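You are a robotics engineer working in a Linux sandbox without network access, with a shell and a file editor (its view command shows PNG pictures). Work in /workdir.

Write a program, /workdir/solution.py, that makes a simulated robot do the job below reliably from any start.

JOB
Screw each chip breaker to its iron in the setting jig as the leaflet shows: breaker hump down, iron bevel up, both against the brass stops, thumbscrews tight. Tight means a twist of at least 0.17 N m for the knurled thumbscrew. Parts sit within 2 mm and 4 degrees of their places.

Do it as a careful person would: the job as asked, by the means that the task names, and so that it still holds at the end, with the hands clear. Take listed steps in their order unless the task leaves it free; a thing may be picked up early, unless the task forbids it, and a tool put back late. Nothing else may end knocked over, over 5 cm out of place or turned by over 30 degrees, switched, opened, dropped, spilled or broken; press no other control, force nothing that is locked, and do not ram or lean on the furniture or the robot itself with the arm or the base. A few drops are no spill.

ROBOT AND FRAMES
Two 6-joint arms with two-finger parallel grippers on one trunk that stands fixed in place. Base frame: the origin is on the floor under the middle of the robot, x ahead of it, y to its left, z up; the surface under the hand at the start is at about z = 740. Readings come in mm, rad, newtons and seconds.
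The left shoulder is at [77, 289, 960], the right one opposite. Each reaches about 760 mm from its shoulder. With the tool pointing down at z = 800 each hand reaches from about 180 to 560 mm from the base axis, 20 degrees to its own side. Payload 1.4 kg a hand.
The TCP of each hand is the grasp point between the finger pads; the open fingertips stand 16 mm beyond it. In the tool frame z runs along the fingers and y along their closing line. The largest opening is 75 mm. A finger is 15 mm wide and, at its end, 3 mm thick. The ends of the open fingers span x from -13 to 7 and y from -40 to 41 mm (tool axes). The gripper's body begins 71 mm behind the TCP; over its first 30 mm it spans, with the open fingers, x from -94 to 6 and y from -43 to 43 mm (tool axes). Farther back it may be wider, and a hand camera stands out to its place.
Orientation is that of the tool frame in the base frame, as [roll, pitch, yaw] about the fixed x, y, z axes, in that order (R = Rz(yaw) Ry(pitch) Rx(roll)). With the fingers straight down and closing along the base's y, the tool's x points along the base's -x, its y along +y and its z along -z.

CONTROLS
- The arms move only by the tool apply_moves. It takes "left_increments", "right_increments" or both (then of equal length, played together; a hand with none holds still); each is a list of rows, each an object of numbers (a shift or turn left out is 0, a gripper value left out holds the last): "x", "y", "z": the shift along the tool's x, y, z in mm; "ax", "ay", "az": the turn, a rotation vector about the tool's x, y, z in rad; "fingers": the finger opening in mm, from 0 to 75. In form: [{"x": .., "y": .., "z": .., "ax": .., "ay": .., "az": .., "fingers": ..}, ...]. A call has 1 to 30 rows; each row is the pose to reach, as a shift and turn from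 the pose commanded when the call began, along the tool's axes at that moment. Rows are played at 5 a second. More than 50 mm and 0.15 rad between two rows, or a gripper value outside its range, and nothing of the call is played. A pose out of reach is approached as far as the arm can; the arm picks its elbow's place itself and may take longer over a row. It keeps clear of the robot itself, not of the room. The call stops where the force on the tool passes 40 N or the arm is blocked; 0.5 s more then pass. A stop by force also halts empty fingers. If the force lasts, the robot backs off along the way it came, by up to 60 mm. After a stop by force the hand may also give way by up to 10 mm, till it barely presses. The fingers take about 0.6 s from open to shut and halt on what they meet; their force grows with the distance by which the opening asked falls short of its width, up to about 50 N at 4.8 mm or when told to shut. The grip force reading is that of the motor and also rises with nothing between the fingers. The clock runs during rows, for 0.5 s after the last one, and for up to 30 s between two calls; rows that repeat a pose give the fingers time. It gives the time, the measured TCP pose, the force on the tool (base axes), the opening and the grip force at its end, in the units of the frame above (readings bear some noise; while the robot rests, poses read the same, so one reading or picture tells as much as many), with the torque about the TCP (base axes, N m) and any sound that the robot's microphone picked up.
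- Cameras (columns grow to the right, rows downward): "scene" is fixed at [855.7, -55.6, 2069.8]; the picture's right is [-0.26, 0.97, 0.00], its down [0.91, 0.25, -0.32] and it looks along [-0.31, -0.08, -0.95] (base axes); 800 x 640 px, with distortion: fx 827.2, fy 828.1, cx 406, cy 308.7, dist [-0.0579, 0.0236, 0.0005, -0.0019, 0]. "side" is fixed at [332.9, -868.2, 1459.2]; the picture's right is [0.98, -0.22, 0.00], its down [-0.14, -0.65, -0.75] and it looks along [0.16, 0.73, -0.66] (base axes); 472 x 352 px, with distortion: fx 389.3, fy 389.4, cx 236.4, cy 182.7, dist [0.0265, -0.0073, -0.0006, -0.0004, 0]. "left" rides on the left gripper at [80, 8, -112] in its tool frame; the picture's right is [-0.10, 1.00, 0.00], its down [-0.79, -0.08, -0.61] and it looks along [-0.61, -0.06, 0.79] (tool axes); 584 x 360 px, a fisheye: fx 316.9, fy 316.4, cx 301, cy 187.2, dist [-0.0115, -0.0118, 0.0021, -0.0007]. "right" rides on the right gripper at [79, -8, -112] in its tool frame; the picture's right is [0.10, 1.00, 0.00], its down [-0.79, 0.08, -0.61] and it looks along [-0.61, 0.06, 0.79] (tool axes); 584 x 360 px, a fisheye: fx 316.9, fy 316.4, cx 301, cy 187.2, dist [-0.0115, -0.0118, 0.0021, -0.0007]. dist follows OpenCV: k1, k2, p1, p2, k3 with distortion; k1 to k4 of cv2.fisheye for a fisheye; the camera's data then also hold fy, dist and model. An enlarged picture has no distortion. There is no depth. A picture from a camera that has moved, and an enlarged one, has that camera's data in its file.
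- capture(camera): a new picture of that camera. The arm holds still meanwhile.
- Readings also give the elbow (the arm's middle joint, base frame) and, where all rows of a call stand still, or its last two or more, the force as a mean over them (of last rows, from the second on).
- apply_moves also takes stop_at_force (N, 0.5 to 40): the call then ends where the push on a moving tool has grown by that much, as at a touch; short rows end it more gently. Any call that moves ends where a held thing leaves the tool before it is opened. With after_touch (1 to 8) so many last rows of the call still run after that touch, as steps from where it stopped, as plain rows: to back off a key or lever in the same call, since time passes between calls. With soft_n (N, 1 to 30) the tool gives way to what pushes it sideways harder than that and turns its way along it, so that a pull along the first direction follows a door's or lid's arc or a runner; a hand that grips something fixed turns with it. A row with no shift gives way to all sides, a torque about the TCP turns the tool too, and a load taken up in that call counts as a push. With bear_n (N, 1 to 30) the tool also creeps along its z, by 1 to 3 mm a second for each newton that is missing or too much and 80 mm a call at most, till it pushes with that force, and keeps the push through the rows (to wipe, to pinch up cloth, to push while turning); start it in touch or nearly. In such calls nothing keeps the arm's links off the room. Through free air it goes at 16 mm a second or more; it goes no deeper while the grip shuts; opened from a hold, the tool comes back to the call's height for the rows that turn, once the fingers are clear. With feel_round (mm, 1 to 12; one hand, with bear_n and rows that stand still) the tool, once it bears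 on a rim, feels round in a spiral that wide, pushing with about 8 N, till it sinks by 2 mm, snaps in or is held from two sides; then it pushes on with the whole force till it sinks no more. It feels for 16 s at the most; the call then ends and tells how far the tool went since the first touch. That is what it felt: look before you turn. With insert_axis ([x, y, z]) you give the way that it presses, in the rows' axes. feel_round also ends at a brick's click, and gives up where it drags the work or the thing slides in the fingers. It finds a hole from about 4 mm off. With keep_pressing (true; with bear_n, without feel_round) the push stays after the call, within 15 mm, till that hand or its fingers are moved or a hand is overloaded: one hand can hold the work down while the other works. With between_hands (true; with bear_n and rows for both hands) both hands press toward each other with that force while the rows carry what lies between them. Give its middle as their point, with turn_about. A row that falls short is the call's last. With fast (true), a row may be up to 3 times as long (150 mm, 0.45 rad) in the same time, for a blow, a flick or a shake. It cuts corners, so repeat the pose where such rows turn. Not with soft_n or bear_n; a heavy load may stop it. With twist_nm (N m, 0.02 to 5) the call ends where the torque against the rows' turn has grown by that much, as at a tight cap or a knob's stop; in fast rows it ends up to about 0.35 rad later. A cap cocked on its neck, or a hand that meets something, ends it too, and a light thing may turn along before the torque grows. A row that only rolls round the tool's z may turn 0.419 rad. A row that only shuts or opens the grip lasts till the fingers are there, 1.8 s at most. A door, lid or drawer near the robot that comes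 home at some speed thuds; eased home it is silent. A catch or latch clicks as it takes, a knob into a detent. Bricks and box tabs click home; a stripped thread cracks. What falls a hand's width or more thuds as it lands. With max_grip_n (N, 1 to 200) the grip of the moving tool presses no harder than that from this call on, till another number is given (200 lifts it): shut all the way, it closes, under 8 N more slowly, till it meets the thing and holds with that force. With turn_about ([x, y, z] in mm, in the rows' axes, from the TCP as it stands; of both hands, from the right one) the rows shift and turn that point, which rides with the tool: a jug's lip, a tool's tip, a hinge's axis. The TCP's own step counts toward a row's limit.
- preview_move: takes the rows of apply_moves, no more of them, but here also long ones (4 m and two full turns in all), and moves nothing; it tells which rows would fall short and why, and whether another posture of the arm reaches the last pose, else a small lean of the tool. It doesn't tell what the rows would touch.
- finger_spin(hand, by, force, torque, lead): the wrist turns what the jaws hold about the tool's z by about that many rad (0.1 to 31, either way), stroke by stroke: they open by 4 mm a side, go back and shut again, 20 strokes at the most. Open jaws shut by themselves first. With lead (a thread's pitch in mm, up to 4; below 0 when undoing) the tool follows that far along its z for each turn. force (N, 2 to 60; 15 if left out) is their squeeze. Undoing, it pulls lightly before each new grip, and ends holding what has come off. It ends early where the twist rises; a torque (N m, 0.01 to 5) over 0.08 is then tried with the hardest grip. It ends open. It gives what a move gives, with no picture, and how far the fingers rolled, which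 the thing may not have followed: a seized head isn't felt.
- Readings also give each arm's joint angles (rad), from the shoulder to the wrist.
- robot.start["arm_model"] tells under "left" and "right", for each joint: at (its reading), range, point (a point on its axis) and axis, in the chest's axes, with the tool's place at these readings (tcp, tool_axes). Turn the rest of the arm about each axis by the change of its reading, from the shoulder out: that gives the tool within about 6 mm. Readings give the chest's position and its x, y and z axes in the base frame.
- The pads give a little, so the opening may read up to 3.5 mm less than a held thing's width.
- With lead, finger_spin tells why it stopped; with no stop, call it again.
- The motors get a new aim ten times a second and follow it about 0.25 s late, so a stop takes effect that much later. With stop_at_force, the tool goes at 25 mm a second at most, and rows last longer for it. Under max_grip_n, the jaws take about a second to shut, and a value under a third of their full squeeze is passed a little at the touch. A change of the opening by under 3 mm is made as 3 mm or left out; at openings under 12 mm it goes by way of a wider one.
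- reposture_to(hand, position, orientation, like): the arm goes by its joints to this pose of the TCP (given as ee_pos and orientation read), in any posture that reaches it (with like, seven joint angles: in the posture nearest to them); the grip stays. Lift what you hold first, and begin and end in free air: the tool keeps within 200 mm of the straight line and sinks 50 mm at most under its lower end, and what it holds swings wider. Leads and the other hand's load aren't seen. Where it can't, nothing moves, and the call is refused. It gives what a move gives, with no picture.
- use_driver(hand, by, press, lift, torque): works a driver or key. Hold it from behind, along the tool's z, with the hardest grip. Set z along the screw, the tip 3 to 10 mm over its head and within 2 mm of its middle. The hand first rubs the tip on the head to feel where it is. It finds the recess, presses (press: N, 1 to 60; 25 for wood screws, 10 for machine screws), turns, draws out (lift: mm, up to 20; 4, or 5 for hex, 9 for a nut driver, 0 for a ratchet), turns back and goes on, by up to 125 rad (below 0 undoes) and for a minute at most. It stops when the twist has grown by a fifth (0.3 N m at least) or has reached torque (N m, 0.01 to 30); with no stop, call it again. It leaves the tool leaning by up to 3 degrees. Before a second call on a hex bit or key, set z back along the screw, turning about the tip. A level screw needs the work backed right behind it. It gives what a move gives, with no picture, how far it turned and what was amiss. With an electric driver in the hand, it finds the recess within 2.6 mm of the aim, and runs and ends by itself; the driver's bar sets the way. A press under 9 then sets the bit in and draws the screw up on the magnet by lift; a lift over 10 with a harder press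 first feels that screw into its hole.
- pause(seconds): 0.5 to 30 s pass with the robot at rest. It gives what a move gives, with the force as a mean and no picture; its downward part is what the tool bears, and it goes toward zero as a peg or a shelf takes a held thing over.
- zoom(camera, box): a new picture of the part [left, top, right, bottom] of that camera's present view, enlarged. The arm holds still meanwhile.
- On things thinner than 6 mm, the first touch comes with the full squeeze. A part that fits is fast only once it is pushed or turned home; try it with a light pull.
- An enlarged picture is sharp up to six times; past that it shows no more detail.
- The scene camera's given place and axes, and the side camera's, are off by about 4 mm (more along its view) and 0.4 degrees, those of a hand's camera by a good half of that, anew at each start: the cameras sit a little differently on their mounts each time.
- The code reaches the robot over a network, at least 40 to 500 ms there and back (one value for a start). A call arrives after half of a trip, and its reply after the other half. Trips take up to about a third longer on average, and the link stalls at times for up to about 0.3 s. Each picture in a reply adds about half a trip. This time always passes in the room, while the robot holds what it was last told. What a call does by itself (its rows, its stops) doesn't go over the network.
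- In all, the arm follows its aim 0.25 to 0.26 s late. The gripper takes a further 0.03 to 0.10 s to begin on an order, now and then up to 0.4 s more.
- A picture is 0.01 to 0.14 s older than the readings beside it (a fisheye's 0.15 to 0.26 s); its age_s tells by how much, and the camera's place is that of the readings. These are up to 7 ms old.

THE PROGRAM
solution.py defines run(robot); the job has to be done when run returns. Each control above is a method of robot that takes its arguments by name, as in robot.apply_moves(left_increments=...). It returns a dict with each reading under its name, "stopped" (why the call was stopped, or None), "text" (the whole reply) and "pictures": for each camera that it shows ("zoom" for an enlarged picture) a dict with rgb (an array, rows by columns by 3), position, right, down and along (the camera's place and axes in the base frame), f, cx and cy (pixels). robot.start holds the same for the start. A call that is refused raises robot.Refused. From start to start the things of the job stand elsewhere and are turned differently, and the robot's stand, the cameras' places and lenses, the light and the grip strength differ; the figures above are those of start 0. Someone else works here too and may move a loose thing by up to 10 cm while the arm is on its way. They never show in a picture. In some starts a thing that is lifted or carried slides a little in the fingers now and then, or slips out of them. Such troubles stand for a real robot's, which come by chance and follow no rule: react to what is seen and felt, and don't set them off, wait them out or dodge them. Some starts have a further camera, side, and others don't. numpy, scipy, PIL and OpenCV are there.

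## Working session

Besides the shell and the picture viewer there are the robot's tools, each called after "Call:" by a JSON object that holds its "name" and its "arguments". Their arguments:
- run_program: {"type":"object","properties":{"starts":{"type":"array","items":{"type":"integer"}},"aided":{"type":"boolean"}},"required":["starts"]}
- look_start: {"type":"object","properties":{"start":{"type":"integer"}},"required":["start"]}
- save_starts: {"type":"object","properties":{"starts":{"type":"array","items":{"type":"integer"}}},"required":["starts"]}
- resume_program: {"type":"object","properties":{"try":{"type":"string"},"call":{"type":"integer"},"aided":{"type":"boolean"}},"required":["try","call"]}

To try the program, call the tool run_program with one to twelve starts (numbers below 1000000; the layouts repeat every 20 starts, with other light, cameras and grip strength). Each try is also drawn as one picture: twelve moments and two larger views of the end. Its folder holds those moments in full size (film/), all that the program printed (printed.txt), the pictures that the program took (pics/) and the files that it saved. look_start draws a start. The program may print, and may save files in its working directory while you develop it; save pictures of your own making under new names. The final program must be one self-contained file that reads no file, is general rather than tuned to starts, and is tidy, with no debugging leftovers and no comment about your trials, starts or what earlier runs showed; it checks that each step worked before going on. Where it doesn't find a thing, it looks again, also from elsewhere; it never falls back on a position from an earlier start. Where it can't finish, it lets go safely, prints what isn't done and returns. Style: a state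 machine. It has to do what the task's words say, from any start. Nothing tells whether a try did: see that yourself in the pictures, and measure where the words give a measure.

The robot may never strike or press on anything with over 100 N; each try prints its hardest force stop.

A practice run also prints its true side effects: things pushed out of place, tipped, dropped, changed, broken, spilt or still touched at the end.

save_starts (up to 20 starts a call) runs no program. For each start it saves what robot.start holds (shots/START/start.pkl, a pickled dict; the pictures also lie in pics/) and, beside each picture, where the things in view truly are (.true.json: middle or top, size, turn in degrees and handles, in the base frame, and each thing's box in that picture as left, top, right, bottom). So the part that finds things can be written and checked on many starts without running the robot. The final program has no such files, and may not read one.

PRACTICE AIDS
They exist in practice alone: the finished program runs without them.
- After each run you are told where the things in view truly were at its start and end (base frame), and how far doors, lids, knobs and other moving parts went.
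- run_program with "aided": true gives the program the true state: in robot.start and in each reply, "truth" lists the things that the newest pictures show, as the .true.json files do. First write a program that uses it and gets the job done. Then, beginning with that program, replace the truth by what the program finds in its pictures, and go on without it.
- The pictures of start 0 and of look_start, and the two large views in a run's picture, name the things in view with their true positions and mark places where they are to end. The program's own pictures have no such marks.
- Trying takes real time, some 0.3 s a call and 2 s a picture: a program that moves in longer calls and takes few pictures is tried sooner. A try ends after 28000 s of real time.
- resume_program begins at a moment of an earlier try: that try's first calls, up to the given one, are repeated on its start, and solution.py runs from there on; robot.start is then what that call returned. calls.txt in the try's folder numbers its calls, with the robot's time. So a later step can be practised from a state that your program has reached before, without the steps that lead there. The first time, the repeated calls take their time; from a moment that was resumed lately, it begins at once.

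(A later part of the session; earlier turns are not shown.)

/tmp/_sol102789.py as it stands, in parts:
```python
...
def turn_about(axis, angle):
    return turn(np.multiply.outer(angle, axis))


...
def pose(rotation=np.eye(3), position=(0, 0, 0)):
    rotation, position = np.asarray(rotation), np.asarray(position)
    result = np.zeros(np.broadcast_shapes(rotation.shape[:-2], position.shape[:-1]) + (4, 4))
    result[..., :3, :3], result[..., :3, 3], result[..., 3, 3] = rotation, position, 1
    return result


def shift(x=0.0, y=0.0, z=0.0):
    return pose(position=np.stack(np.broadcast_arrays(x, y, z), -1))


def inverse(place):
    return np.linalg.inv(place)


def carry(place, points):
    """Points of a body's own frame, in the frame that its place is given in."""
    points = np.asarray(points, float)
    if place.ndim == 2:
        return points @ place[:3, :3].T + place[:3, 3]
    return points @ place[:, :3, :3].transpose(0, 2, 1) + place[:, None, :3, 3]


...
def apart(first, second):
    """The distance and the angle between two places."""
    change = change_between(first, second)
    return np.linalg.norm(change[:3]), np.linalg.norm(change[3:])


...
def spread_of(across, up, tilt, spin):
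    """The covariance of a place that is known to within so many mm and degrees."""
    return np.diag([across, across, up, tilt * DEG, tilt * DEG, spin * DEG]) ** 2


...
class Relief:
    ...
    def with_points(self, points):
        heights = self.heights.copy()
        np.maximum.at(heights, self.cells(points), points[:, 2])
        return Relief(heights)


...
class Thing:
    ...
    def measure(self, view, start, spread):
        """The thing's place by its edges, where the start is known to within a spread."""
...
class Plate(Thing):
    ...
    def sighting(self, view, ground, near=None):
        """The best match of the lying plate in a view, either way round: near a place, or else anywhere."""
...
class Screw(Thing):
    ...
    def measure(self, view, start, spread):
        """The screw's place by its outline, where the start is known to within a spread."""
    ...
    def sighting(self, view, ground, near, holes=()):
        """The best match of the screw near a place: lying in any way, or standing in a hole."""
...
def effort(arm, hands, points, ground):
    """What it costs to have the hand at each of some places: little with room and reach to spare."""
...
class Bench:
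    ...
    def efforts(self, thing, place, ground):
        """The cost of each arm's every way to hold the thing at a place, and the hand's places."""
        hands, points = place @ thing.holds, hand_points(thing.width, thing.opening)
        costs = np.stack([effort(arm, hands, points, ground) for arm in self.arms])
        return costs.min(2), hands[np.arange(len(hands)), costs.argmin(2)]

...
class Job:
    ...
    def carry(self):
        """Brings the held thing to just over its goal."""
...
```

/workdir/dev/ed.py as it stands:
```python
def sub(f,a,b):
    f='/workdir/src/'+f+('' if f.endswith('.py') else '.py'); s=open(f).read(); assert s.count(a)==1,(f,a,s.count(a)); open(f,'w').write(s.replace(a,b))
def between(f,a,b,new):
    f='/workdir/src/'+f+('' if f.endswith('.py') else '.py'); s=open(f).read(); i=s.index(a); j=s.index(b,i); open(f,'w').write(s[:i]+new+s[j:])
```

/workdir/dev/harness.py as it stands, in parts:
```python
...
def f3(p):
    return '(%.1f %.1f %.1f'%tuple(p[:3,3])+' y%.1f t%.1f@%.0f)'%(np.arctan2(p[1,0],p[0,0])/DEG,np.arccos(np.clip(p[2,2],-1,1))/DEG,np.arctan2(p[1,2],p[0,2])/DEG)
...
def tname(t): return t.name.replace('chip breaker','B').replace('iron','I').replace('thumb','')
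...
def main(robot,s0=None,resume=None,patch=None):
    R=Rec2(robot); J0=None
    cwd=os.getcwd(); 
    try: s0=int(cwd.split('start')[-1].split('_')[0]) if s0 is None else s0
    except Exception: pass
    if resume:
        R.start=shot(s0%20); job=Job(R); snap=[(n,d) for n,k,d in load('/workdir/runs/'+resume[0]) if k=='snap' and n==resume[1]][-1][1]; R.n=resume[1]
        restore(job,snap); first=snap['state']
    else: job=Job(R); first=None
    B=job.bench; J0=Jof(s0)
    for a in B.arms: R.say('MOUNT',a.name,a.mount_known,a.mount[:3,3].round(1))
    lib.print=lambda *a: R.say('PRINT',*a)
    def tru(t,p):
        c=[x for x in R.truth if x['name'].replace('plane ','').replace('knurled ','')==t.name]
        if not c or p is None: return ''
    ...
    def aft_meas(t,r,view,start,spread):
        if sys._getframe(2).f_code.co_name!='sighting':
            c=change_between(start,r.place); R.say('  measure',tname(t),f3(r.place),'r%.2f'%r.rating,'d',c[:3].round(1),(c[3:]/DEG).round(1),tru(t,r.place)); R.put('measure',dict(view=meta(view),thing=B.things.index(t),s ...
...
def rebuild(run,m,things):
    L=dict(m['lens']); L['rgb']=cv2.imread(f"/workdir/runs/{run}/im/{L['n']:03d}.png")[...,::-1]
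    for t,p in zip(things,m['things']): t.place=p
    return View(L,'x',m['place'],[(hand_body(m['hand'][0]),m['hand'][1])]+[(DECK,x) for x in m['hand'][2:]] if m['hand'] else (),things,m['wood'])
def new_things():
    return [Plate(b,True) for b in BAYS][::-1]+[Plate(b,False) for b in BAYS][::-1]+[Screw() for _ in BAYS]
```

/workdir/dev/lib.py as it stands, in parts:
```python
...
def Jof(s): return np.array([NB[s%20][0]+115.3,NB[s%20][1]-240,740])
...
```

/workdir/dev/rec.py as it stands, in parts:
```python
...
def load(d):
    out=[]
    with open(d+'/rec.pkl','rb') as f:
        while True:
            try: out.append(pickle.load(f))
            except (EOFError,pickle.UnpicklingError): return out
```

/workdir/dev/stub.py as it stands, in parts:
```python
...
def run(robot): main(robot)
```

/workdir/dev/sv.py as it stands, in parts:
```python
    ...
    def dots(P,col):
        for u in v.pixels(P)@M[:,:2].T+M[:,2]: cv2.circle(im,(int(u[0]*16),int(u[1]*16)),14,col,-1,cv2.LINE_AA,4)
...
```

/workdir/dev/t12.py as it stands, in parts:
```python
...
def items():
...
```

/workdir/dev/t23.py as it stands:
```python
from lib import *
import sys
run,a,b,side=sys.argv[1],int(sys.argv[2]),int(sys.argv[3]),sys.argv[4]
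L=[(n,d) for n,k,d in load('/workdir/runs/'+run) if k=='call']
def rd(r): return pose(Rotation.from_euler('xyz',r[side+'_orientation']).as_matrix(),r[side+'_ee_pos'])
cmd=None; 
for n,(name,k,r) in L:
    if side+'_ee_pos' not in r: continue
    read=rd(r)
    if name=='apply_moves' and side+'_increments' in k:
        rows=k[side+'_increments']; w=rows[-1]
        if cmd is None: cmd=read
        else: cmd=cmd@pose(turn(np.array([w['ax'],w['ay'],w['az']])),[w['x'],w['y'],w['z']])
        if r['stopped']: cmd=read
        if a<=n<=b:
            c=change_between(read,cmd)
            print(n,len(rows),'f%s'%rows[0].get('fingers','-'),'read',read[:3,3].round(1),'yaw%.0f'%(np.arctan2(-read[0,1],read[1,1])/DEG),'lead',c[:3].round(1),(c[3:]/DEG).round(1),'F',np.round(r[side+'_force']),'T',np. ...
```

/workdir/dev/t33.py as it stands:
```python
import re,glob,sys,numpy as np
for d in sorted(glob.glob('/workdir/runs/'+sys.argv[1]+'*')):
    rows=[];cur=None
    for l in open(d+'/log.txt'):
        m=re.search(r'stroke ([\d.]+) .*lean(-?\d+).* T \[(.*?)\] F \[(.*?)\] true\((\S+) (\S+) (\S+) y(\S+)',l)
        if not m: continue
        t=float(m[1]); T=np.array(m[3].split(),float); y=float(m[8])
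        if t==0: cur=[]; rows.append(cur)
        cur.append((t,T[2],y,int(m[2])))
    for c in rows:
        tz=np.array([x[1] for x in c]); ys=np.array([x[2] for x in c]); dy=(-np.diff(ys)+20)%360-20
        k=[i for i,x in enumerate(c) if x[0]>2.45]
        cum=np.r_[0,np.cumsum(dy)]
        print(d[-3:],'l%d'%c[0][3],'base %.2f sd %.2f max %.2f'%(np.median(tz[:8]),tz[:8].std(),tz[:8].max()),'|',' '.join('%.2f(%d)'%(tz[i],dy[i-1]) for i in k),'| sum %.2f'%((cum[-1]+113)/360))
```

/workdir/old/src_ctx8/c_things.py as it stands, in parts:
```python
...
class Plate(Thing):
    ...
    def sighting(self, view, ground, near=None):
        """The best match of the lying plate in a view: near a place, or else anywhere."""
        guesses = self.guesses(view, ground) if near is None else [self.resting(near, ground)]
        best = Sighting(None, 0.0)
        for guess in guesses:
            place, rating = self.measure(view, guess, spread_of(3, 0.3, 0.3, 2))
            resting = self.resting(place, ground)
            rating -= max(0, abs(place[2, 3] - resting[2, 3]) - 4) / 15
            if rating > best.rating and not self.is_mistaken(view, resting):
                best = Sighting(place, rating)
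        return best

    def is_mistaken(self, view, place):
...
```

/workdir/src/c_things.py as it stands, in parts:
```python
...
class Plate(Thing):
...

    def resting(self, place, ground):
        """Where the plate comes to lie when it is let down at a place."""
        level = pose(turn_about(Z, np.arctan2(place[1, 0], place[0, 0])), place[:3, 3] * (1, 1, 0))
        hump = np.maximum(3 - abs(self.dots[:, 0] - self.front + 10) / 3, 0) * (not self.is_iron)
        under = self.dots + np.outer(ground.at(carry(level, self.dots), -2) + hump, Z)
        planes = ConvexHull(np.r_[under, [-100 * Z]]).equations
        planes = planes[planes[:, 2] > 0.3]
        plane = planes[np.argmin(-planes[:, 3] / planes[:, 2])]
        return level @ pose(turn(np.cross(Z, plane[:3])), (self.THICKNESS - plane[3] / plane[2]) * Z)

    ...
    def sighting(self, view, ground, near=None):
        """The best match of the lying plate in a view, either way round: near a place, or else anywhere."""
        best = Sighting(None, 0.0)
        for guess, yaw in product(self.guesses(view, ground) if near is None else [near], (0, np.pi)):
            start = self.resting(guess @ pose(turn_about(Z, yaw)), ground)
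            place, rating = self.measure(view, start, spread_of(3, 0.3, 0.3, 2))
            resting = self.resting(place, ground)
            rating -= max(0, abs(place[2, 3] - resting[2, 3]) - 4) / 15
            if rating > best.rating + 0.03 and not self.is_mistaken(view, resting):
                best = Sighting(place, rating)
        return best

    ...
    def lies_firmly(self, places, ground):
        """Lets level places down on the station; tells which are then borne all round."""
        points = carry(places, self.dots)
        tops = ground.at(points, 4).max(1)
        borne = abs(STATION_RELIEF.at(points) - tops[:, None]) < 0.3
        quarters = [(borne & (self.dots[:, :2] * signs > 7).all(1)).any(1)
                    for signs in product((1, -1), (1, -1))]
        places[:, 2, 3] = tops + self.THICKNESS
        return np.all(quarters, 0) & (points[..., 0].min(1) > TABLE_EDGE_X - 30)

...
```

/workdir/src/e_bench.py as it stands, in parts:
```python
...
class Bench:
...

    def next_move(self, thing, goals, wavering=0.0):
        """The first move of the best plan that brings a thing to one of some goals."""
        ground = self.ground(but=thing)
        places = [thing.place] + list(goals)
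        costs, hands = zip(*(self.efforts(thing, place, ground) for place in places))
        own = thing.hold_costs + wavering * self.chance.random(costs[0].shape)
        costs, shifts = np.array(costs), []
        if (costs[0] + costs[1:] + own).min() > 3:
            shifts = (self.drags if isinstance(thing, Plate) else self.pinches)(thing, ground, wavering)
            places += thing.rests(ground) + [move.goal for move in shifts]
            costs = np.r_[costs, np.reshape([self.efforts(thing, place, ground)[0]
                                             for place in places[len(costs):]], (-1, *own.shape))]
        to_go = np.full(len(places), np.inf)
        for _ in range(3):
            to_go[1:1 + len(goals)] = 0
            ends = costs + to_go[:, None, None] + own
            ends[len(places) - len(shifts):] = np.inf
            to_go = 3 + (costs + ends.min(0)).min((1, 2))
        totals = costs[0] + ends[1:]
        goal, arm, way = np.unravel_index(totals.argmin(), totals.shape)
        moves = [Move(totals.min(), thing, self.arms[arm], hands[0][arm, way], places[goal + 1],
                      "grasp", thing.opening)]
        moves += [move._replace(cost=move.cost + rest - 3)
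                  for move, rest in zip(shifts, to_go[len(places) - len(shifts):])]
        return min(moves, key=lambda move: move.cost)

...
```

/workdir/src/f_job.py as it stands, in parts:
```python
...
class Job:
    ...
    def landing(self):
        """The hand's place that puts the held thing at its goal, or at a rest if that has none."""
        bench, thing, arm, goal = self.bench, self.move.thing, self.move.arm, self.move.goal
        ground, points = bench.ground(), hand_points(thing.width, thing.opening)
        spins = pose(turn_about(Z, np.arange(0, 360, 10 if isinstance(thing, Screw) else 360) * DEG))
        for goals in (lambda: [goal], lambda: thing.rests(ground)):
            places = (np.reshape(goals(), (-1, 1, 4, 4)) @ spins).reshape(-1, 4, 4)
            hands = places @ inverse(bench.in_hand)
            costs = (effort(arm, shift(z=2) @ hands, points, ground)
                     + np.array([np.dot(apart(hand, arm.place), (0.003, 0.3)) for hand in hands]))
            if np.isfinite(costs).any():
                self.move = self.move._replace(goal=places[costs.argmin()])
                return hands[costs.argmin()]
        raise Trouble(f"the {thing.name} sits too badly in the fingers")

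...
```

```bash
cd /workdir/dev; cat > e1.py <<'EOF'
from ed import *
sub('c_things','''    def resting(self, place, ground):
        """Where the plate comes to lie when it is let down at a place."""
''','''    def resting(self, place, ground, reach=-2):
        """Where the plate comes to lie when it is let down at a place, on the ground within a reach."""
''')
sub('c_things',"ground.at(carry(level, self.dots), -2) + hump","ground.at(carry(level, self.dots), reach) + hump")
between('c_things','''        """The best match of the lying plate in a view, either''','''            if rating > best.rating + 0.03''','''        """The best match of the lying plate in a view: near a place, or else anywhere.

        Each guess is also tried end for end, and both as borne by edges close to it and as not.
        """
        best, guesses = Sighting(None, 0.0), self.guesses(view, ground) if near is None else [near]
        for guess, flipped, reach in product(guesses, (False, True), (-2, 2)):
            start = self.resting(guess @ pose(turn_about(Z, flipped * np.pi)), ground, reach)
            place, rating = self.measure(view, start, spread_of(3, 0.3, 0.3, 2))
            resting = self.resting(place, ground, reach)
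            rating -= max(0, abs(place[2, 3] - resting[2, 3]) - 4) / 15 + 0.07 * flipped
''')
sub('c_things',"(self.dots[:, :2] * signs > 7).all(1)","(self.dots[:, :2] * signs > (20, 7)).all(1)")
between('f_job','''        for goals in (lambda: [goal], lambda: thing.rests(ground)):''','''            if np.isfinite(costs).any():''','''        for options in (lambda: ([goal], [0]), lambda: bench.rests(thing, self.goals(thing), ground)):
            goals, onward = options()
            places = (np.reshape(goals, (-1, 1, 4, 4)) @ spins).reshape(-1, 4, 4)
            hands = places @ inverse(bench.in_hand)
            costs = (effort(arm, shift(z=2) @ hands, points, ground) + np.repeat(onward, len(spins))
                     + np.array([np.dot(apart(hand, arm.place), (0.003, 0.3)) for hand in hands]))
''')
sub('e_bench','''    def next_move(self, thing, goals, wavering=0.0):''','''    def rests(self, thing, goals, ground):
        """Places to lay a thing down, and the cost of taking it on from each to one of some goals."""
        rests = thing.rests(ground)
        at_goal = np.min([self.efforts(thing, goal, ground)[0] for goal in goals], 0) + thing.hold_costs
        return rests, [min((self.efforts(thing, rest, ground)[0] + at_goal).min(), 10) for rest in rests]

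    def next_move(self, thing, goals, wavering=0.0):''')
EOF
python3 e1.py; ./build dev; cat > t41.py <<'EOF'
from harness import *
import glob,multiprocessing as mp
def one(run):
    T=new_things(); out=[]; J0=Jof(int(run.split('start')[1])); truth=[]
    for n,k,d in load('/workdir/runs/'+run):
        if k=='call' and d[2].get('truth'): truth=d[2]['truth']
        if k!='sighting' or d['thing']>=6: continue
        v=rebuild(run,d['view'],T); t=T[d['thing']]
        skins=[carry(x.place,x.skin) for x in T if x.place is not None and x is not t]
        g=STATION_RELIEF.with_points(np.concatenate(skins)) if skins else STATION_RELIEF
        for x in T: x.seated=isinstance(x,Plate) and x.place is not None and apart(x.place,x.seat)[0]<0.01
        t0=time.process_time(); r=t.sighting(v,g,d['near']); o=d['result']
        dif=(o[0] is None)!=(r.place is None) or (o[0] is not None and np.dot(apart(o[0],r.place),(1,60))>2) or (o[1]>FOUND)!=(r.rating>FOUND)
        x=[x for x in truth if x['name'].replace('plane ','')==t.name]; tr='true(%.0f %.0f %.0f y%.0f t%s)'%(*(x[0]['centre']-J0),(x[0]['yaw']+360)%360-180,x[0].get('tilt')) if x else ''
        if dif and max(o[1],r.rating)>0.6: print(run[1:3]+run[-4:],n,tname(t),'n' if d['near'] is not None else 'a',o[0] is not None and f3(o[0]),'%.2f'%o[1],'->',r.place is not None and f3(r.place),'%.2f'%r.rating,tr,flush=True)
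        out.append(time.process_time()-t0)
    return len(out)
runs=[x.split('/')[-1] for p in sys.argv[1:] for x in sorted(glob.glob('/workdir/runs/'+p+'*'))]
with mp.Pool(os.cpu_count()) as p: print(sum(p.map(one,runs,1)))
EOF
time python3 t41.py 053 051 2>&1 | cut -c1-170 | sort -s -k1,1 | tail -70
```

```text
51t161 49 wide B a (-192.3 190.4 16.7 y64.1 t12.5@-87) 0.86 -> (-193.0 189.7 18.6 y64.0 t3.5@-87) 0.99 true(-192 192 14 y65 t13)
51t164 247 medium I n (-241.6 -279.1 19.5 y-90.0 t8.4@-175) 0.61 -> (-241.1 -280.0 19.1 y-89.7 t0.0@169) 0.94 true(-240 -280 17 y-90 t0)
51t164 250 medium I n (-241.6 -278.6 18.0 y-89.4 t22.5@-174) 0.53 -> (-241.4 -279.5 19.2 y-89.7 t0.2@-99) 0.97 true(-240 -280 17 y-90 t0)
51t177 65 narrow B n (-60.9 81.4 32.1 y-0.1 t14.4@92) 0.82 -> (-60.9 82.2 36.9 y0.7 t13.4@112) 0.86 true(-60 80 24 y0 t0)
51t184 3 wide B a (-204.9 240.5 19.0 y-90.0 t0.0@84) 0.78 -> (-204.9 240.5 19.0 y90.0 t0.0@87) 0.92 true(-205 240 16 y90 t0)
51t184 32 wide B n (-204.8 240.6 19.0 y-90.0 t0.1@-83) 0.73 -> (-204.8 240.6 19.0 y89.9 t0.1@-85) 0.85 true(-205 240 16 y90 t0)
51t184 35 wide B n (-204.7 240.7 19.1 y-90.0 t0.1@-82) 0.72 -> (-204.7 240.7 19.1 y89.9 t0.1@-82) 0.84 true(-205 240 16 y90 t0)
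51t184 59 wide B n (-225.3 214.6 19.4 y45.0 t2.2@-84) 0.74 -> (-225.4 214.8 19.0 y-135.1 t0.0@-7) 0.90 true(-224 215 16 y-135 t0)
51t184 65 wide B n (-224.9 214.4 19.3 y44.9 t2.2@-84) 0.76 -> (-225.0 214.5 19.0 y-135.1 t0.0@-95) 0.89 true(-224 215 16 y-135 t0)
51t184 68 wide B n (-224.9 214.3 19.2 y44.9 t1.8@-84) 0.76 -> (-225.1 214.4 19.0 y-135.1 t0.0@-144) 0.88 true(-224 215 16 y-135 t0)
51t184 93 wide B n (-59.6 -88.0 26.5 y-0.5 t0.1@-9) 0.72 -> (-59.6 -88.0 26.5 y179.6 t0.1@-5) 0.87 true(-59 -88 24 y-180 t0)
53t209 186 medium I n (-89.4 35.2 34.5 y-0.3 t8.2@-111) 0.74 -> (-88.9 35.6 33.9 y-0.3 t3.6@-173) 0.78 true(-88 36 32 y0 t3)
53t209 224 medium I n (-88.1 35.2 34.4 y-0.1 t8.1@-110) 0.76 -> (-86.2 35.2 37.0 y0.2 t0.2@163) 0.83 true(-88 36 32 y0 t3)
53t209 257 medium I n (-86.5 70.3 33.7 y5.1 t8.5@104) 0.33 -> (-84.4 43.5 36.7 y9.4 t0.9@132) 0.71 true(-84 44 32 y9 t3)
53t214 193 medium I n (-90.4 34.7 34.5 y-0.2 t8.1@-111) 0.82 -> (-89.6 35.2 33.8 y-0.1 t3.6@-175) 0.87 true(-89 35 32 y0 t3)
53t214 233 medium I n (-89.3 34.9 36.9 y-179.7 t0.1@143) 0.80 -> (-86.8 34.9 37.0 y0.2 t0.2@164) 0.86 true(-89 35 32 y0 t3)
53t214 238 medium I n (-89.9 35.1 34.6 y-0.1 t8.1@-110) 0.82 -> (-89.3 35.5 36.9 y179.7 t0.1@-162) 0.78 true(-89 35 32 y0 t3)
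53t214 243 medium I n (-89.3 34.8 34.5 y-0.1 t8.2@-109) 0.73 -> (-86.7 34.9 37.0 y0.2 t0.2@165) 0.80 true(-89 35 32 y0 t3)
53t214 246 medium I n (-88.9 34.8 36.8 y-179.7 t0.2@150) 0.77 -> (-87.8 34.9 36.9 y0.2 t0.5@169) 0.81 true(-89 35 32 y0 t3)
53t214 256 medium I n (-89.7 35.0 34.6 y-0.1 t8.1@-111) 0.85 -> (-89.1 35.4 36.8 y179.7 t0.2@-169) 0.80 true(-89 35 32 y0 t3)
53t214 263 medium I n (-88.9 34.8 34.4 y-0.1 t8.1@-109) 0.78 -> (-86.8 34.9 37.0 y0.2 t0.2@162) 0.84 true(-89 35 32 y0 t3)
53t214 266 medium I n (-88.8 34.9 36.8 y-179.7 t0.2@146) 0.79 -> (-86.3 34.9 36.9 y0.2 t0.3@165) 0.82 true(-89 35 32 y0 t3)
53t214 280 medium I n (-90.1 34.9 34.5 y-0.1 t7.9@-112) 0.78 -> (-91.2 35.2 32.9 y179.9 t3.1@-172) 0.73 true(-89 35 32 y0 t3)
53t214 287 medium I n (-89.2 34.9 36.9 y-179.8 t0.1@149) 0.76 -> (-86.7 34.9 36.9 y0.2 t0.2@166) 0.82 true(-89 35 32 y0 t3)
53t218 313 narrow I n (-245.0 -235.9 16.9 y-91.3 t27.6@175) 0.41 -> (-244.6 -233.0 19.1 y-89.8 t0.0@-172) 0.91 true(-240 -234 17 y-90 t0)
53t218 313 narrow I a (-245.2 -236.9 17.1 y-91.2 t28.0@175) 0.43 -> (-244.6 -233.3 19.1 y-89.8 t0.0@158) 0.92 true(-240 -234 17 y-90 t0)
53t218 318 narrow I n (-239.9 -234.5 16.9 y-90.5 t27.6@175) 0.96 -> (-240.4 -234.1 19.0 y-89.8 t0.0@-82) 1.00 true(-240 -234 17 y-90 t0)
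53t218 358 narrow I n (-243.5 -237.4 19.2 y89.8 t0.1@110) 0.71 -> (-243.5 -234.8 19.2 y-90.2 t0.0@-136) 0.98 true(-239 -236 17 y-90 t0)
53t218 364 narrow I n (-240.1 -241.1 24.7 y-90.3 t17.1@170) 0.41 -> (-239.9 -235.7 19.1 y-90.1 t0.1@86) 0.92 true(-239 -236 17 y-90 t0)
53t218 371 narrow I n (-244.0 -233.2 16.9 y89.3 t26.3@175) 0.49 -> (-244.2 -234.7 19.1 y-90.1 t0.0@-119) 0.96 true(-239 -236 17 y-90 t0)
53t218 371 narrow I a (-244.7 -238.4 17.0 y-91.5 t27.7@175) 0.47 -> (-244.2 -234.9 19.1 y-90.1 t0.0@-125) 0.95 true(-239 -236 17 y-90 t0)
53t218 385 narrow I n (-244.2 -236.6 17.1 y-91.4 t27.8@175) 0.51 -> (-243.9 -235.0 19.1 y-90.1 t0.1@-110) 0.96 true(-239 -236 17 y-90 t0)
53t218 385 narrow I a (-244.2 -236.7 17.1 y-91.4 t27.7@175) 0.52 -> (-243.9 -235.0 19.1 y-90.1 t0.1@-111) 0.96 true(-239 -236 17 y-90 t0)
53t219 187 medium I n (-91.5 34.1 34.4 y-0.3 t8.1@-110) 0.77 -> (-90.8 34.7 33.5 y-0.1 t3.1@178) 0.80 true(-90 35 32 y0 t3)
53t219 228 medium I n (-90.1 34.2 34.4 y-0.1 t8.0@-110) 0.75 -> (-88.0 34.2 37.0 y0.2 t0.2@164) 0.80 true(-90 35 32 y0 t3)
53t219 231 medium I n (-90.6 34.1 34.4 y-0.0 t8.1@-110) 0.73 -> (-90.2 34.6 33.9 y-0.3 t3.6@176) 0.80 true(-90 35 32 y0 t3)
922
real	4m56.822s
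user	9m15.551s
sys	0m1.941s
```

```bash
cd /workdir/dev; W=150 ./lg 053_start202 825 960 | grep -v "PRINT\|RECOVER\|CARRY\|stroke" | cut -d' ' -f1,3-; echo; W=150 ./lg 053_start212 304 330 | grep -v "PRINT\|RECOVER\|CARRY\|stroke" | cut -d' ' -f1,3-;  echo; W=150 ./lg 053_start216 492 522 | grep -v "PRINT\|RECOVER\|CARRY\|stroke" | cut -d' ' -f1,3-
```

```text
[830   grip 21.1
[832 LEAVE_SCREW
[836   sighting screw near (-75.1 80.2 35.4 y-0.2 t0.5@92) r0.84 true(-75 80 31 y129 t0 top40)
[836 APPROACH screw r c11.4 (-184 -47 29 yaw143 lean-30 cant-1) -> (-270.0 -130.0 12.1 y-90.0 t105.0@90) grasp
[844   sighting screw near (-177.6 -52.3 23.9 y-4.0 t1.4@176) r0.89 true(-177 -52 21 y41 t180 top29)
[848   sighting screw near (-177.8 -52.9 17.2 y176.3 t179.2@-170) r0.78 true(-177 -52 21 y41 t180 top29)
[852   sighting screw near (-177.4 -52.3 23.8 y3.7 t0.4@134) r0.89 true(-177 -52 21 y41 t180 top29)
[856   sighting screw near (-177.6 -53.2 17.2 y177.6 t179.2@-62) r0.76 true(-177 -52 21 y41 t180 top29)
[856 TROUBLE approach the thumbscrew is seen elsewhere at each look
[858 APPROACH screw r c10.7 (-184 -48 29 yaw138 lean-31 cant0) -> (-270.0 -130.0 12.1 y-90.0 t105.0@90) grasp
[862   sighting screw near (-177.5 -52.2 24.0 y3.2 t1.7@-162) r0.89 true(-177 -52 21 y41 t180 top29)
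[866   sighting screw near (-177.9 -52.6 17.3 y170.0 t177.7@-165) r0.82 true(-177 -52 21 y41 t180 top29)
[870   sighting screw near (-177.8 -52.3 17.7 y167.1 t176.0@4) r0.90 true(-177 -52 21 y41 t180 top29)
[870 GRASP screw r c11.0 (-185 -47 29 yaw140 lean-33 cant-3) -> (-270.0 -130.0 12.1 y-90.0 t105.0@90) grasp
[874   sighting screw near (-177.8 -51.9 18.2 y174.0 t173.0@61) r0.91 true(-177 -52 21 y41 t180 top29)
[881   grip 21.8
[885   measure screw (-177.1 -51.5 40.3 y174.4 t173.9@40) r0.90 d [ 1.3 -1.3  0.3] [-2.5 -1.2  0.2] true(-177 -51 42 y40 t180 top51)
[891   measure screw (-269.9 -129.1 34.0 y154.7 t106.3@91) r0.91 d [-0.   0.7 -0.3] [-1.3  0.5  0.8] true(-269 -132 35 y2 t103 top50)
[891 TROUBLE carry the thumbscrew sits too badly in the fingers
[894 SEARCH
[898   sighting screw near (-268.9 -140.1 11.3 y88.2 t44.8@88) r0.81 true(-269 -143 8 y12 t43 top24)
[898 APPROACH screw r c0.3 (-269 -135 21 yaw88 lean-22 cant0) -> (-75.4 -88.0 38.0 y0.0 t0.0@0) grasp
[902   sighting screw near (-269.5 -140.7 11.8 y85.3 t43.2@91) r0.80 true(-269 -143 8 y12 t43 top24)
[902 GRASP screw r c0.3 (-270 -136 22 yaw90 lean-21 cant-2) -> (-75.4 -88.0 38.0 y0.0 t0.0@0) grasp
[906   sighting screw near (-269.2 -140.8 11.7 y85.5 t43.1@91) r0.82 true(-269 -143 8 y12 t43 top24)
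[912   grip 21.4
[916   measure screw (-269.7 -140.5 34.1 y85.6 t42.6@91) r0.79 d [-0.4  0.  -0.5] [ 0.4  0.2 -0.1] true(-269 -143 31 y12 t44 top47)
[922   measure screw (-76.6 -86.7 59.6 y90.3 t0.2@30) r0.88 d [ 0.2  0.5 -0.4] [ 0.2 -0.3  0.2] true(-76 -87 56 y19 t1 top65)
[928   measure screw (-74.9 -87.5 44.4 y90.6 t1.0@-111) r0.89 d [ 0.   0.5 -0.2] [ 0.8 -0.5  0.4] true(-74 -89 41 y19 t1 top50)
[928 SET_DOWN
[937   sighting screw near (-73.9 -85.1 39.3 y45.4 t23.2@64) r0.76 true(-74 -85 35 y17 t23 top49)
[937 CHECK_JIG
[941   measure narrow I (-79.1 80.4 29.5 y-0.5 t0.0@63) r0.85 d [0.3 0.4 0. ] [-0.   0.  -0.5] true(-79 80 28 y359 t0 top29)
[941   measure medium I (-84.8 -0.3 29.5 y0.1 t0.0@12) r0.77 d [ 0.1 -0.3  0. ] [-0.   0.   0.1] true(-85 0 28 y0 t0 top29)
[941   measure wide I (-89.1 -87.4 29.5 y-0.1 t0.0@127) r0.89 d [ 0.3  0.6 -0. ] [-0.  -0.  -0.1] true(-89 -88 28 y360 t0 top29)
[941 APPROACH screw r c0.6 (-73 -84 52 yaw67 lean-1 cant1) -> (-75.4 -88.0 38.0 y0.0 t0.0@0) grasp
[945   sighting screw near (-74.0 -84.0 39.3 y38.1 t24.8@67) r0.86 true(-74 -85 35 y17 t23 top49)
[945 GRASP screw r c0.6 (-73 -83 52 yaw67 lean-2 cant0) -> (-75.4 -88.0 38.0 y0.0 t0.0@0) grasp
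[949   sighting screw near (-73.9 -84.1 39.4 y96.1 t24.4@65) r0.85 true(-74 -85 35 y17 t23 top49)
[954   grip 21.4
[955 STOPPED stopped in row 7 (right hand): the held thing left the tool; the commanded pose is now the
[955 TROUBLE grasp the right arm didn't get there: stopped in row 7 (right hand): the held thing left the tool; the commanded pose is now the me
[957 SEARCH

[304   measure narrow I (-79.2 80.4 29.5 y-0.0 t0.0@-12) r0.89 d [ 0.2  0.4 -0. ] [ 0.  0. -0.] true(-79 80 28 y360 t0 top29)
[304   measure medium I (-84.7 0.1 29.5 y0.0 t0.1@-3) r0.89 d [ 0.2  0.1 -0. ] [0.  0.1 0. ] true(-84 0 28 y360 t0 top29)
[304   measure wide I (-89.2 -87.6 29.5 y0.1 t0.0@2) r0.88 d [ 0.2  0.4 -0. ] [-0.   0.   0.1] true(-89 -88 28 y0 t0 top29)
[304 APPROACH screw r c1.9 (-300 5 26 yaw3 lean14 cant2) -> (-75.4 0.0 38.0 y0.0 t0.0@0) grasp
[308   sighting screw near (-298.0 6.6 11.8 y162.9 t42.3@174) r0.88 true(-294 7 8 y166 t44 top24)
[308 GRASP screw r c1.0 (-300 7 25 yaw-5 lean12 cant-1) -> (-75.4 0.0 38.0 y0.0 t0.0@0) grasp
[312   sighting screw near (-298.2 6.2 11.9 y160.5 t45.0@163) r0.90 true(-294 7 8 y166 t44 top24)
[316 TROUBLE grasp a finger has come down on something beside the thumbscrew
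[318 APPROACH screw r c0.0 (-296 173 23 yaw115 lean-1 cant0) -> (-75.4 -88.0 38.0 y0.0 t0.0@0) grasp
[322   sighting screw near (-295.7 171.6 13.0 y-5.5 t0.5@-47) r0.80 true(-295 172 9 y122 t0 top17)
[322 GRASP screw r c0.0 (-296 172 24 yaw115 lean0 cant0) -> (-75.4 -88.0 38.0 y0.0 t0.0@0) grasp
[326   sighting screw near (-295.7 171.6 12.8 y-5.4 t0.3@-18) r0.81 true(-295 172 9 y122 t0 top17)

[492   sighting screw near (-75.8 -87.6 35.9 y0.2 t0.0@116) r0.80 true(-75 -88 31 y339 t0 top40)
[492 APPROACH screw l c0.0 (-270 -8 31 yaw-94 lean-7 cant0) -> (-75.4 80.0 38.0 y0.0 t0.0@0) grasp
[498   sighting screw near (-270.1 -5.7 20.0 y-4.4 t1.0@100) r0.87 true(-270 -5 16 y90 t0 top25)
[498 GRASP screw l c0.0 (-270 -8 31 yaw-94 lean-6 cant0) -> (-75.4 80.0 38.0 y0.0 t0.0@0) grasp
[502   sighting screw near (-270.2 -5.6 19.9 y-2.7 t0.3@41) r0.88 true(-270 -5 16 y90 t0 top25)
[508   grip 32.5
[508 TROUBLE grasp the thumbscrew isn't in the fingers: they are 32.5 mm apart
[510 SEARCH
[514   sighting screw near (-269.7 -5.4 19.8 y1.2 t0.4@-10) r0.88 true(-270 -5 16 y90 t0 top25)
[514 APPROACH screw r c0.0 (-237 -65 23 yaw3 lean-8 cant-0) -> (-75.4 0.0 38.0 y0.0 t0.0@0) grasp
[518   sighting screw near (-240.0 -64.7 12.4 y1.5 t0.5@130) r0.86 true(-240 -65 9 y71 t0 top17)
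[518 GRASP screw r c0.0 (-238 -64 23 yaw3 lean-7 cant-0) -> (-75.4 0.0 38.0 y0.0 t0.0@0) grasp
[522   sighting screw near (-240.0 -64.6 12.4 y-3.6 t0.1@35) r0.86 true(-240 -65 9 y71 t0 top17)
```

```bash
cd /workdir/dev; W=150 ./lg 053_start220 250 280 "PRINT\|RECOVER\|CARRY\|stroke" | cut -d' ' -f1,3-; python3 t23.py 053_start220 256 267 right | cut -c1-190;  W=150 ./lg 053_start215 636 665 | cut -d' ' -f1,3-; python3 t23.py 053_start215 646 656 right | cut -c1-190
```

```text
[251   learn r ok 484 0.93 [ 0.2 -0.4  0.2] [ 0.  -0.  -0.1] (-118 -0 56 yaw0 lean11 cant0)
[251   sighting medium I near (-85.0 0.2 29.5 y-0.0 t0.0@169) r0.82 true(-84 0 28 y360 t0 top29)
[251 CHOOSE
[251 APPROACH narrow I r c5.9 (-26 -265 26 yaw-90 lean20 cant0) -> (-75.0 -235.0 19.0 y90.0 t0.0@0) grasp
[256   learn r ok 228 0.77 [-0.5  2.6 -2. ] [0.3 0.1 0. ] (-29 -262 53 yaw-90 lean20 cant-1)
[256   sighting narrow I near (-14.7 -269.7 19.0 y89.8 t0.1@-102) r0.95 true(-25 -270 17 y90 t0 top19)
[260   learn r ok 93 0.71 [-2.7  1.   0.1] [-0.3  0.2  0.3] (-18 -269 67 yaw0 lean19 cant-1)
[260   sighting narrow I near (-24.8 -269.6 18.9 y90.4 t0.0@135) r0.69 true(-25 -270 17 y90 t0 top19)
[264   learn r ok 245 0.82 [-7.4 -1.3 -1.1] [ 0.6  0.2 -0.5] (-35 -265 53 yaw-90 lean20 cant-1)
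[264   sighting narrow I near (-22.5 -269.6 19.0 y89.6 t0.2@-94) r0.98 true(-25 -270 17 y90 t0 top19)
[264 GRASP narrow I r c5.9 (-22 -265 26 yaw-90 lean20 cant0) -> (-75.0 -235.0 19.0 y90.0 t0.0@0) grasp
[265 STOPPED stopped in row 4 (right hand): the force on the tool passed its limit at 40 N (the reading
[265 TROUBLE grasp the right arm didn't get there: stopped in row 4 (right hand): the force on the tool passed its limit at 40 N (the readings ar
[267 CHOOSE
[267 APPROACH narrow I r c6.8 (-21 -270 37 yaw-0 lean20 cant0) -> (-67.5 -269.6 19.0 y89.6 t0.2@-94) drag
[270   learn r ok 148 0.87 [-0.3  1.2  0.7] [-0.2 -0.2  0.1] (-23 -268 67 yaw0 lean20 cant-0)
[270   sighting narrow I near (-25.9 -269.6 19.0 y90.2 t0.1@155) r0.66 true(-25 -270 17 y90 t0 top19)
[273   learn r ok 268 0.87 [-4.9 -1.  -0.5] [ 0.5  0.  -0.4] (-31 -258 54 yaw-90 lean19 cant0)
[273   sighting narrow I near (-23.1 -269.5 19.0 y89.7 t0.2@-97) r0.95 true(-25 -270 17 y90 t0 top19)
[276   learn r ok 162 0.84 [0.4 1.8 0.2] [-0.3 -0.2  0.1] (-35 -266 67 yaw-0 lean20 cant-0)
[276   sighting narrow I near (-26.1 -269.6 19.0 y90.2 t0.1@167) r0.63 true(-25 -270 17 y90 t0 top19)
[276 DRAG narrow I r c6.9 (-37 -270 37 yaw0 lean20 cant-0) -> (-53.1 -269.5 19.0 y89.7 t0.2@-97) drag
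[279   learn r ok 174 0.92 [0.2 0.1 0.8] [-0.  0. -0.] (-36 -270 54 yaw1 lean20 cant-0)
[279   sighting narrow I near (-26.1 -269.6 19.0 y90.2 t0.1@159) r0.68 true(-25 -270 17 y90 t0 top19)
257 3 f- read [ 596.3 -398.   812.3] yaw-88 lead [-2.6 -1.2 -1.8] [-0.2  0.7 -0.2] F [-9.  2.  0.] T [-0.02 -0.05  0.01] 
258 18 f30.0 read [ 610.1 -406.6  815.9] yaw2 lead [-0.8 -0.6 -0.6] [ 0.1 -0.3  0. ] F [-2.  0. -2.] T [-0.01  0.02  0.  ] 
261 17 f55.0 read [ 598.6 -398.4  811.9] yaw-87 lead [-1.4 -0.6 -1.1] [-0.4  0.2 -0.5] F [-7.  0. -1.] T [ 0.05 -0.04  0.06] 
262 3 f- read [ 595.1 -397.2  799.2] yaw-87 lead [ 1.5 -2.   1.3] [-0.3 -0.4 -0.3] F [ 8. -1. -1.] T [0.03 0.08 0.01] 
265 4 f- read [ 613.9 -401.5  798.8] yaw-88 lead [0. 0. 0.] [0. 0. 0.] F [-6.  1. -4.] T [0.05 0.1  0.02] S
266 4 f67.4 read [ 616.3 -401.8  802.3] yaw-88 lead [-2.4  0.3 -3.5] [ 0.   1.  -0.1] F [ 8. -0.  0.] T [-0.01  0.02  0.  ] 
267 4 f- read [ 613.6 -401.1  827.1] yaw-88 lead [-4.3  0.7 -6.4] [ 0.   1.4 -0.1] F [-4.  1. -1.] T [ 0.02 -0.05 -0.01] 
[643   grip 21.3
[644   stroke 3.63 (-74 -89 44 yaw-8 lean12 cant-0) T [-0.01 -0.08  0.42] F [-3.  0. 18.] true(-75 -88 31 y183 t0 top40)
[651   grip 21.3
[652   stroke 3.76 (-75 -89 44 yaw-8 lean12 cant-0) T [0.07 0.03 0.31] F [-4. -1. 22.] true(-75 -88 31 y183 t0 top40)
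[653 STOPPED stopped in row 1 (right hand): the force on the tool passed its limit at 40 N (the reading
[658   grip 21.3
[659   stroke 3.88 (-74 -90 43 yaw-8 lean13 cant-0) T [-0.01 -0.15  0.44] F [-4. -0. 23.] true(-75 -88 31 y183 t0 top40)
[660 LEAVE_SCREW
[664   sighting screw near (-75.4 -87.4 35.8 y-0.1 t0.7@91) r0.82 true(-75 -88 31 y183 t0 top40)
[664 APPROACH screw r c0.0 (-240 74 23 yaw15 lean-8 cant0) -> (-75.4 80.0 38.0 y0.0 t0.0@0) grasp
646 11 f- read [ 498.1 -217.9  787.6] yaw36 lead [-0.4 -1.  -2.4] [-0.2 -0.  -0. ] F [-4. -1.  1.] T [0.03 0.02 0.01] 
647 2 f- read [ 497.  -217.5  785.7] yaw37 lead [ 1.  -1.1 -1. ] [ 0.  0. -0.] F [ 4. -0.  1.] T [0.04 0.04 0.02] 
648 2 f- read [ 497.7 -216.6  786. ] yaw37 lead [ 1.2 -1.9 -0.6] [ 0.3  0.1 -0. ] F [-4. -1.  1.] T [-0.01  0.    0.  ] 
649 4 f25.0 read [ 498.4 -216.6  785.9] yaw37 lead [ 0.5 -1.9 -0.5] [-0.2  0.3  0.1] F [ 3.  1. -1.] T [ 0.    0.03 -0.03] 
650 4 f- read [ 498.  -218.   782.3] yaw37 lead [  0.8  -0.5 -11.9] [-0.2  0.   0.2] F [-4.  0. 21.] T [-0.01 -0.06  0.  ] 
651 4 f0.0 read [ 498.9 -218.4  783. ] yaw37 lead [ -0.1  -0.1 -12.6] [ 0.1 -0.2  0. ] F [-0.  1. 21.] T [ 0.13 -0.01  0.03] 
652 8 f- read [ 499.9 -217.3  782.3] yaw-8 lead [ -1.4  -0.1 -12.3] [ 0.1  0.3 -3. ] F [-4. -1. 22.] T [0.07 0.03 0.31] 
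653 4 f35.0 read [ 500.3 -215.2  784.6] yaw-9 lead [0. 0. 0.] [0. 0. 0.] F [-7.  0.  4.] T [-0.04  0.   -0.01] S
654 11 f- read [ 498.8 -217.7  785.5] yaw36 lead [-0.3  0.4  1.3] [-0.1  0.1  0.5] F [-1.  0.  1.] T [ 0.05  0.   -0.02] 
655 2 f- read [ 498.4 -217.7  785.8] yaw37 lead [-0.   0.6  1.7] [ 0.  -0.1  0.5] F [-3. -0.  1.] T [0.02 0.   0.02] 
656 4 f25.0 read [ 498.5 -217.7  785.8] yaw37 lead [-0.1  0.6  1.7] [ 0.  -0.1  0.5] F [-3. -0.  0.] T [ 0.   -0.03 -0.04] 
```

```bash
cd /workdir/dev; python3 t33.py 053 | sed 's/.*| sum/sum/' | tr '\n' ' '; python3 t33.py 053_start209 | cut -c1-220; python3 - <<'EOF'
from harness import *
for run in('053_start209','053_start222'):
    tr=None
    for n,k,d in load('/workdir/runs/'+run):
        if k=='call' and d[2].get('truth'): tr=d[2]['truth']
    for x in tr:
        if 'thumbs' in x['name'] or 'narrow' in x['name']: print({k:(np.round(v,2).tolist() if not isinstance(v,(str,dict)) else v) for k,v in x.items() if k not in('box','handles','boxes')})
EOF
```

```text
sum 3.56 sum 3.63 sum 3.57 sum 3.61 sum 3.56 sum 3.56 sum 3.63 sum 3.69 sum 3.57 sum 3.57 sum 3.57 sum 3.59 sum 3.57 sum 3.56 sum 3.56 sum 3.57 sum 3.56 sum 3.56 sum 3.56 sum 3.56 sum 3.57 sum 3.72 sum 3.71 sum 3.71 sum 3.56 sum 3.56 sum 3.66 sum 3.57 sum 3.57 sum 3.66 sum 3.57 sum 3.61 sum 3.68 sum 3.57 sum 3.57 sum 3.61 209 l12 base 0.06 sd 0.01 max 0.08 | 0.07(101) 0.07(65) 0.20(46) 0.31(31) 0.27(37) 0.42(21) 0.49(29) 0.60(43) 1.01(7) 1.00(0) | sum 3.61
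209 l12 base 0.05 sd 0.02 max 0.09 | 0.01(114) 0.12(58) 0.18(46) 0.28(45) 0.28(45) 0.47(40) 0.50(29) 0.45(0) 0.35(0) 0.56(0) | sum 3.56
209 l12 base 0.05 sd 0.01 max 0.07 | 0.08(111) 0.09(60) 0.06(47) 0.27(45) 0.28(45) 0.29(42) 0.43(27) 0.45(0) 0.52(1) 0.41(-1) | sum 3.56
{'name': 'narrow chip breaker', 'centre': [465.0, 0.0, 764.0], 'size': [118.0, 41.0, 5.0], 'yaw': 180.0, 'tilt': 0, 'foot_top_z': [761.0, 767.0]}
{'name': 'narrow plane iron', 'centre': [446.0, 0.0, 768.0], 'size': [160.0, 41.0, 3.0], 'yaw': 180.0, 'tilt': 0, 'foot_top_z': [766.0, 769.0]}
{'name': 'knurled thumbscrew', 'centre': [449.0, 0.0, 771.0], 'size': [23.0, 23.0, 17.0], 'yaw': -102.0, 'tilt': 0, 'foot_top_z': [763.0, 780.0]}
{'name': 'knurled thumbscrew', 'centre': [450.0, -168.0, 771.0], 'size': [23.0, 23.0, 17.0], 'yaw': 134.0, 'tilt': 0, 'foot_top_z': [763.0, 780.0]}
{'name': 'knurled thumbscrew', 'centre': [450.0, -80.0, 771.0], 'size': [23.0, 23.0, 17.0], 'yaw': 149.0, 'tilt': 0, 'foot_top_z': [763.0, 780.0]}
{'name': 'narrow chip breaker', 'centre': [516.0, 0.0, 764.0], 'size': [118.0, 41.0, 5.0], 'yaw': 180.0, 'tilt': 0, 'foot_top_z': [761.0, 767.0]}
{'name': 'narrow plane iron', 'centre': [496.0, 0.0, 768.0], 'size': [160.0, 41.0, 3.0], 'yaw': 180.0, 'tilt': 0, 'foot_top_z': [766.0, 769.0]}
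{'name': 'knurled thumbscrew', 'centre': [500.0, 0.0, 771.0], 'size': [23.0, 23.0, 17.0], 'yaw': 104.0, 'tilt': 0, 'foot_top_z': [763.0, 780.0]}
{'name': 'knurled thumbscrew', 'centre': [500.0, -168.0, 771.0], 'size': [23.0, 23.0, 17.0], 'yaw': 11.0, 'tilt': 0, 'foot_top_z': [763.0, 780.0]}
{'name': 'knurled thumbscrew', 'centre': [500.0, -80.0, 771.0], 'size': [23.0, 23.0, 17.0], 'yaw': 164.0, 'tilt': 0, 'foot_top_z': [763.0, 780.0]}
```

```bash
cd /workdir/dev; grep -h "TEXT" ../runs/04*/log.txt ../runs/05*/log.txt | sed 's/^[^ ]* [^ ]* //; s/[0-9.]\+/N/g' | cut -c1-110 | sort | uniq -c | sort -rn | head; for p in 044 051 053; do python3 t33.py $p; done | python3 -c "
import sys,re
m=[]
for l in sys.stdin:
    v=[float(x) for x in re.findall(r'([\d.]+)\(',l)]
    if v: m.append((max(v),l[:3]))
print(len(m),sorted(m)[-14:],sorted(m)[:5])"; W=150 ./lg 053_start209 560 595 | grep stroke | cut -d' ' -f1,3-;  python3 t23.py 053_start209 566 590 left | cut -c1-190
```

```text
     19 TEXT right hand out of reach, approached as far as the arm can: row N (row N: the arm can't take that pose fro
      1 TEXT left hand out of reach, approached as far as the arm can: row N (row N: the arm can't take that pose from
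108 [(0.89, '174'), (0.92, '202'), (0.93, '152'), (0.94, '176'), (0.95, '178'), (0.95, '216'), (0.97, '218'), (0.98, '147'), (0.99, '144'), (0.99, '202'), (1.01, '209'), (1.02, '148'), (1.03, '152'), (1.1, '147')] [(0.08, '184'), (0.1, '184'), (0.44, '215'), (0.45, '149'), (0.46, '159')]
[563   stroke 3.51 (-76 79 44 yaw51 lean12 cant-1) T [0.01 0.43 0.49] F [ 2. -1. 15.] true(-76 80 31 y127 t0 top40)
[570   stroke 3.63 (-77 77 44 yaw52 lean11 cant-1) T [0.05 0.23 0.6 ] F [-2. -4. 17.] true(-76 80 31 y84 t0 top40)
[578   stroke 3.75 (-76 77 43 yaw53 lean12 cant-1) T [ 0.08 -0.01  1.01] F [-4. -5. 19.] true(-76 80 31 y77 t0 top40)
[586   stroke 3.87 (-76 78 44 yaw53 lean12 cant-1) T [-0.05  0.45  1.  ] F [ 3.  1. 19.] true(-76 80 31 y77 t0 top40)
```

```bash
cd /workdir/dev; (seq 0 19 | xargs -P2 -I{} sh -c 'echo {} $(python3 mock.py {} 0 2>&1 | tail -1)') | sort -n | tr '\n' '|'
```

```text
0 troubles 0 moves 13 seated 6 tight 3 t 1225|1 troubles 0 moves 13 seated 6 tight 3 t 1294|2 troubles 0 moves 12 seated 6 tight 3 t 1195|3 troubles 0 moves 10 seated 6 tight 3 t 1127|4 troubles 0 moves 15 seated 6 tight 3 t 1393|5 troubles 0 moves 11 seated 6 tight 3 t 1123|6 troubles 0 moves 11 seated 6 tight 3 t 1157|7 troubles 0 moves 14 seated 6 tight 3 t 1381|8 troubles 0 moves 11 seated 6 tight 3 t 1114|9 troubles 0 moves 12 seated 6 tight 3 t 1163|10 troubles 0 moves 14 seated 6 tight 3 t 1237|11 troubles 0 moves 11 seated 6 tight 3 t 1153|12 troubles 0 moves 13 seated 6 tight 3 t 1273|13 troubles 0 moves 10 seated 6 tight 3 t 1117|14 troubles 0 moves 10 seated 6 tight 3 t 1113|15 troubles 0 moves 11 seated 6 tight 3 t 1160|16 troubles 0 moves 10 seated 6 tight 3 t 1124|17 troubles 0 moves 15 seated 6 tight 3 t 1496|18 troubles 0 moves 12 seated 6 tight 3 t 1216|19 troubles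 0 moves 11 seated 6 tight 3 t 1172|
```

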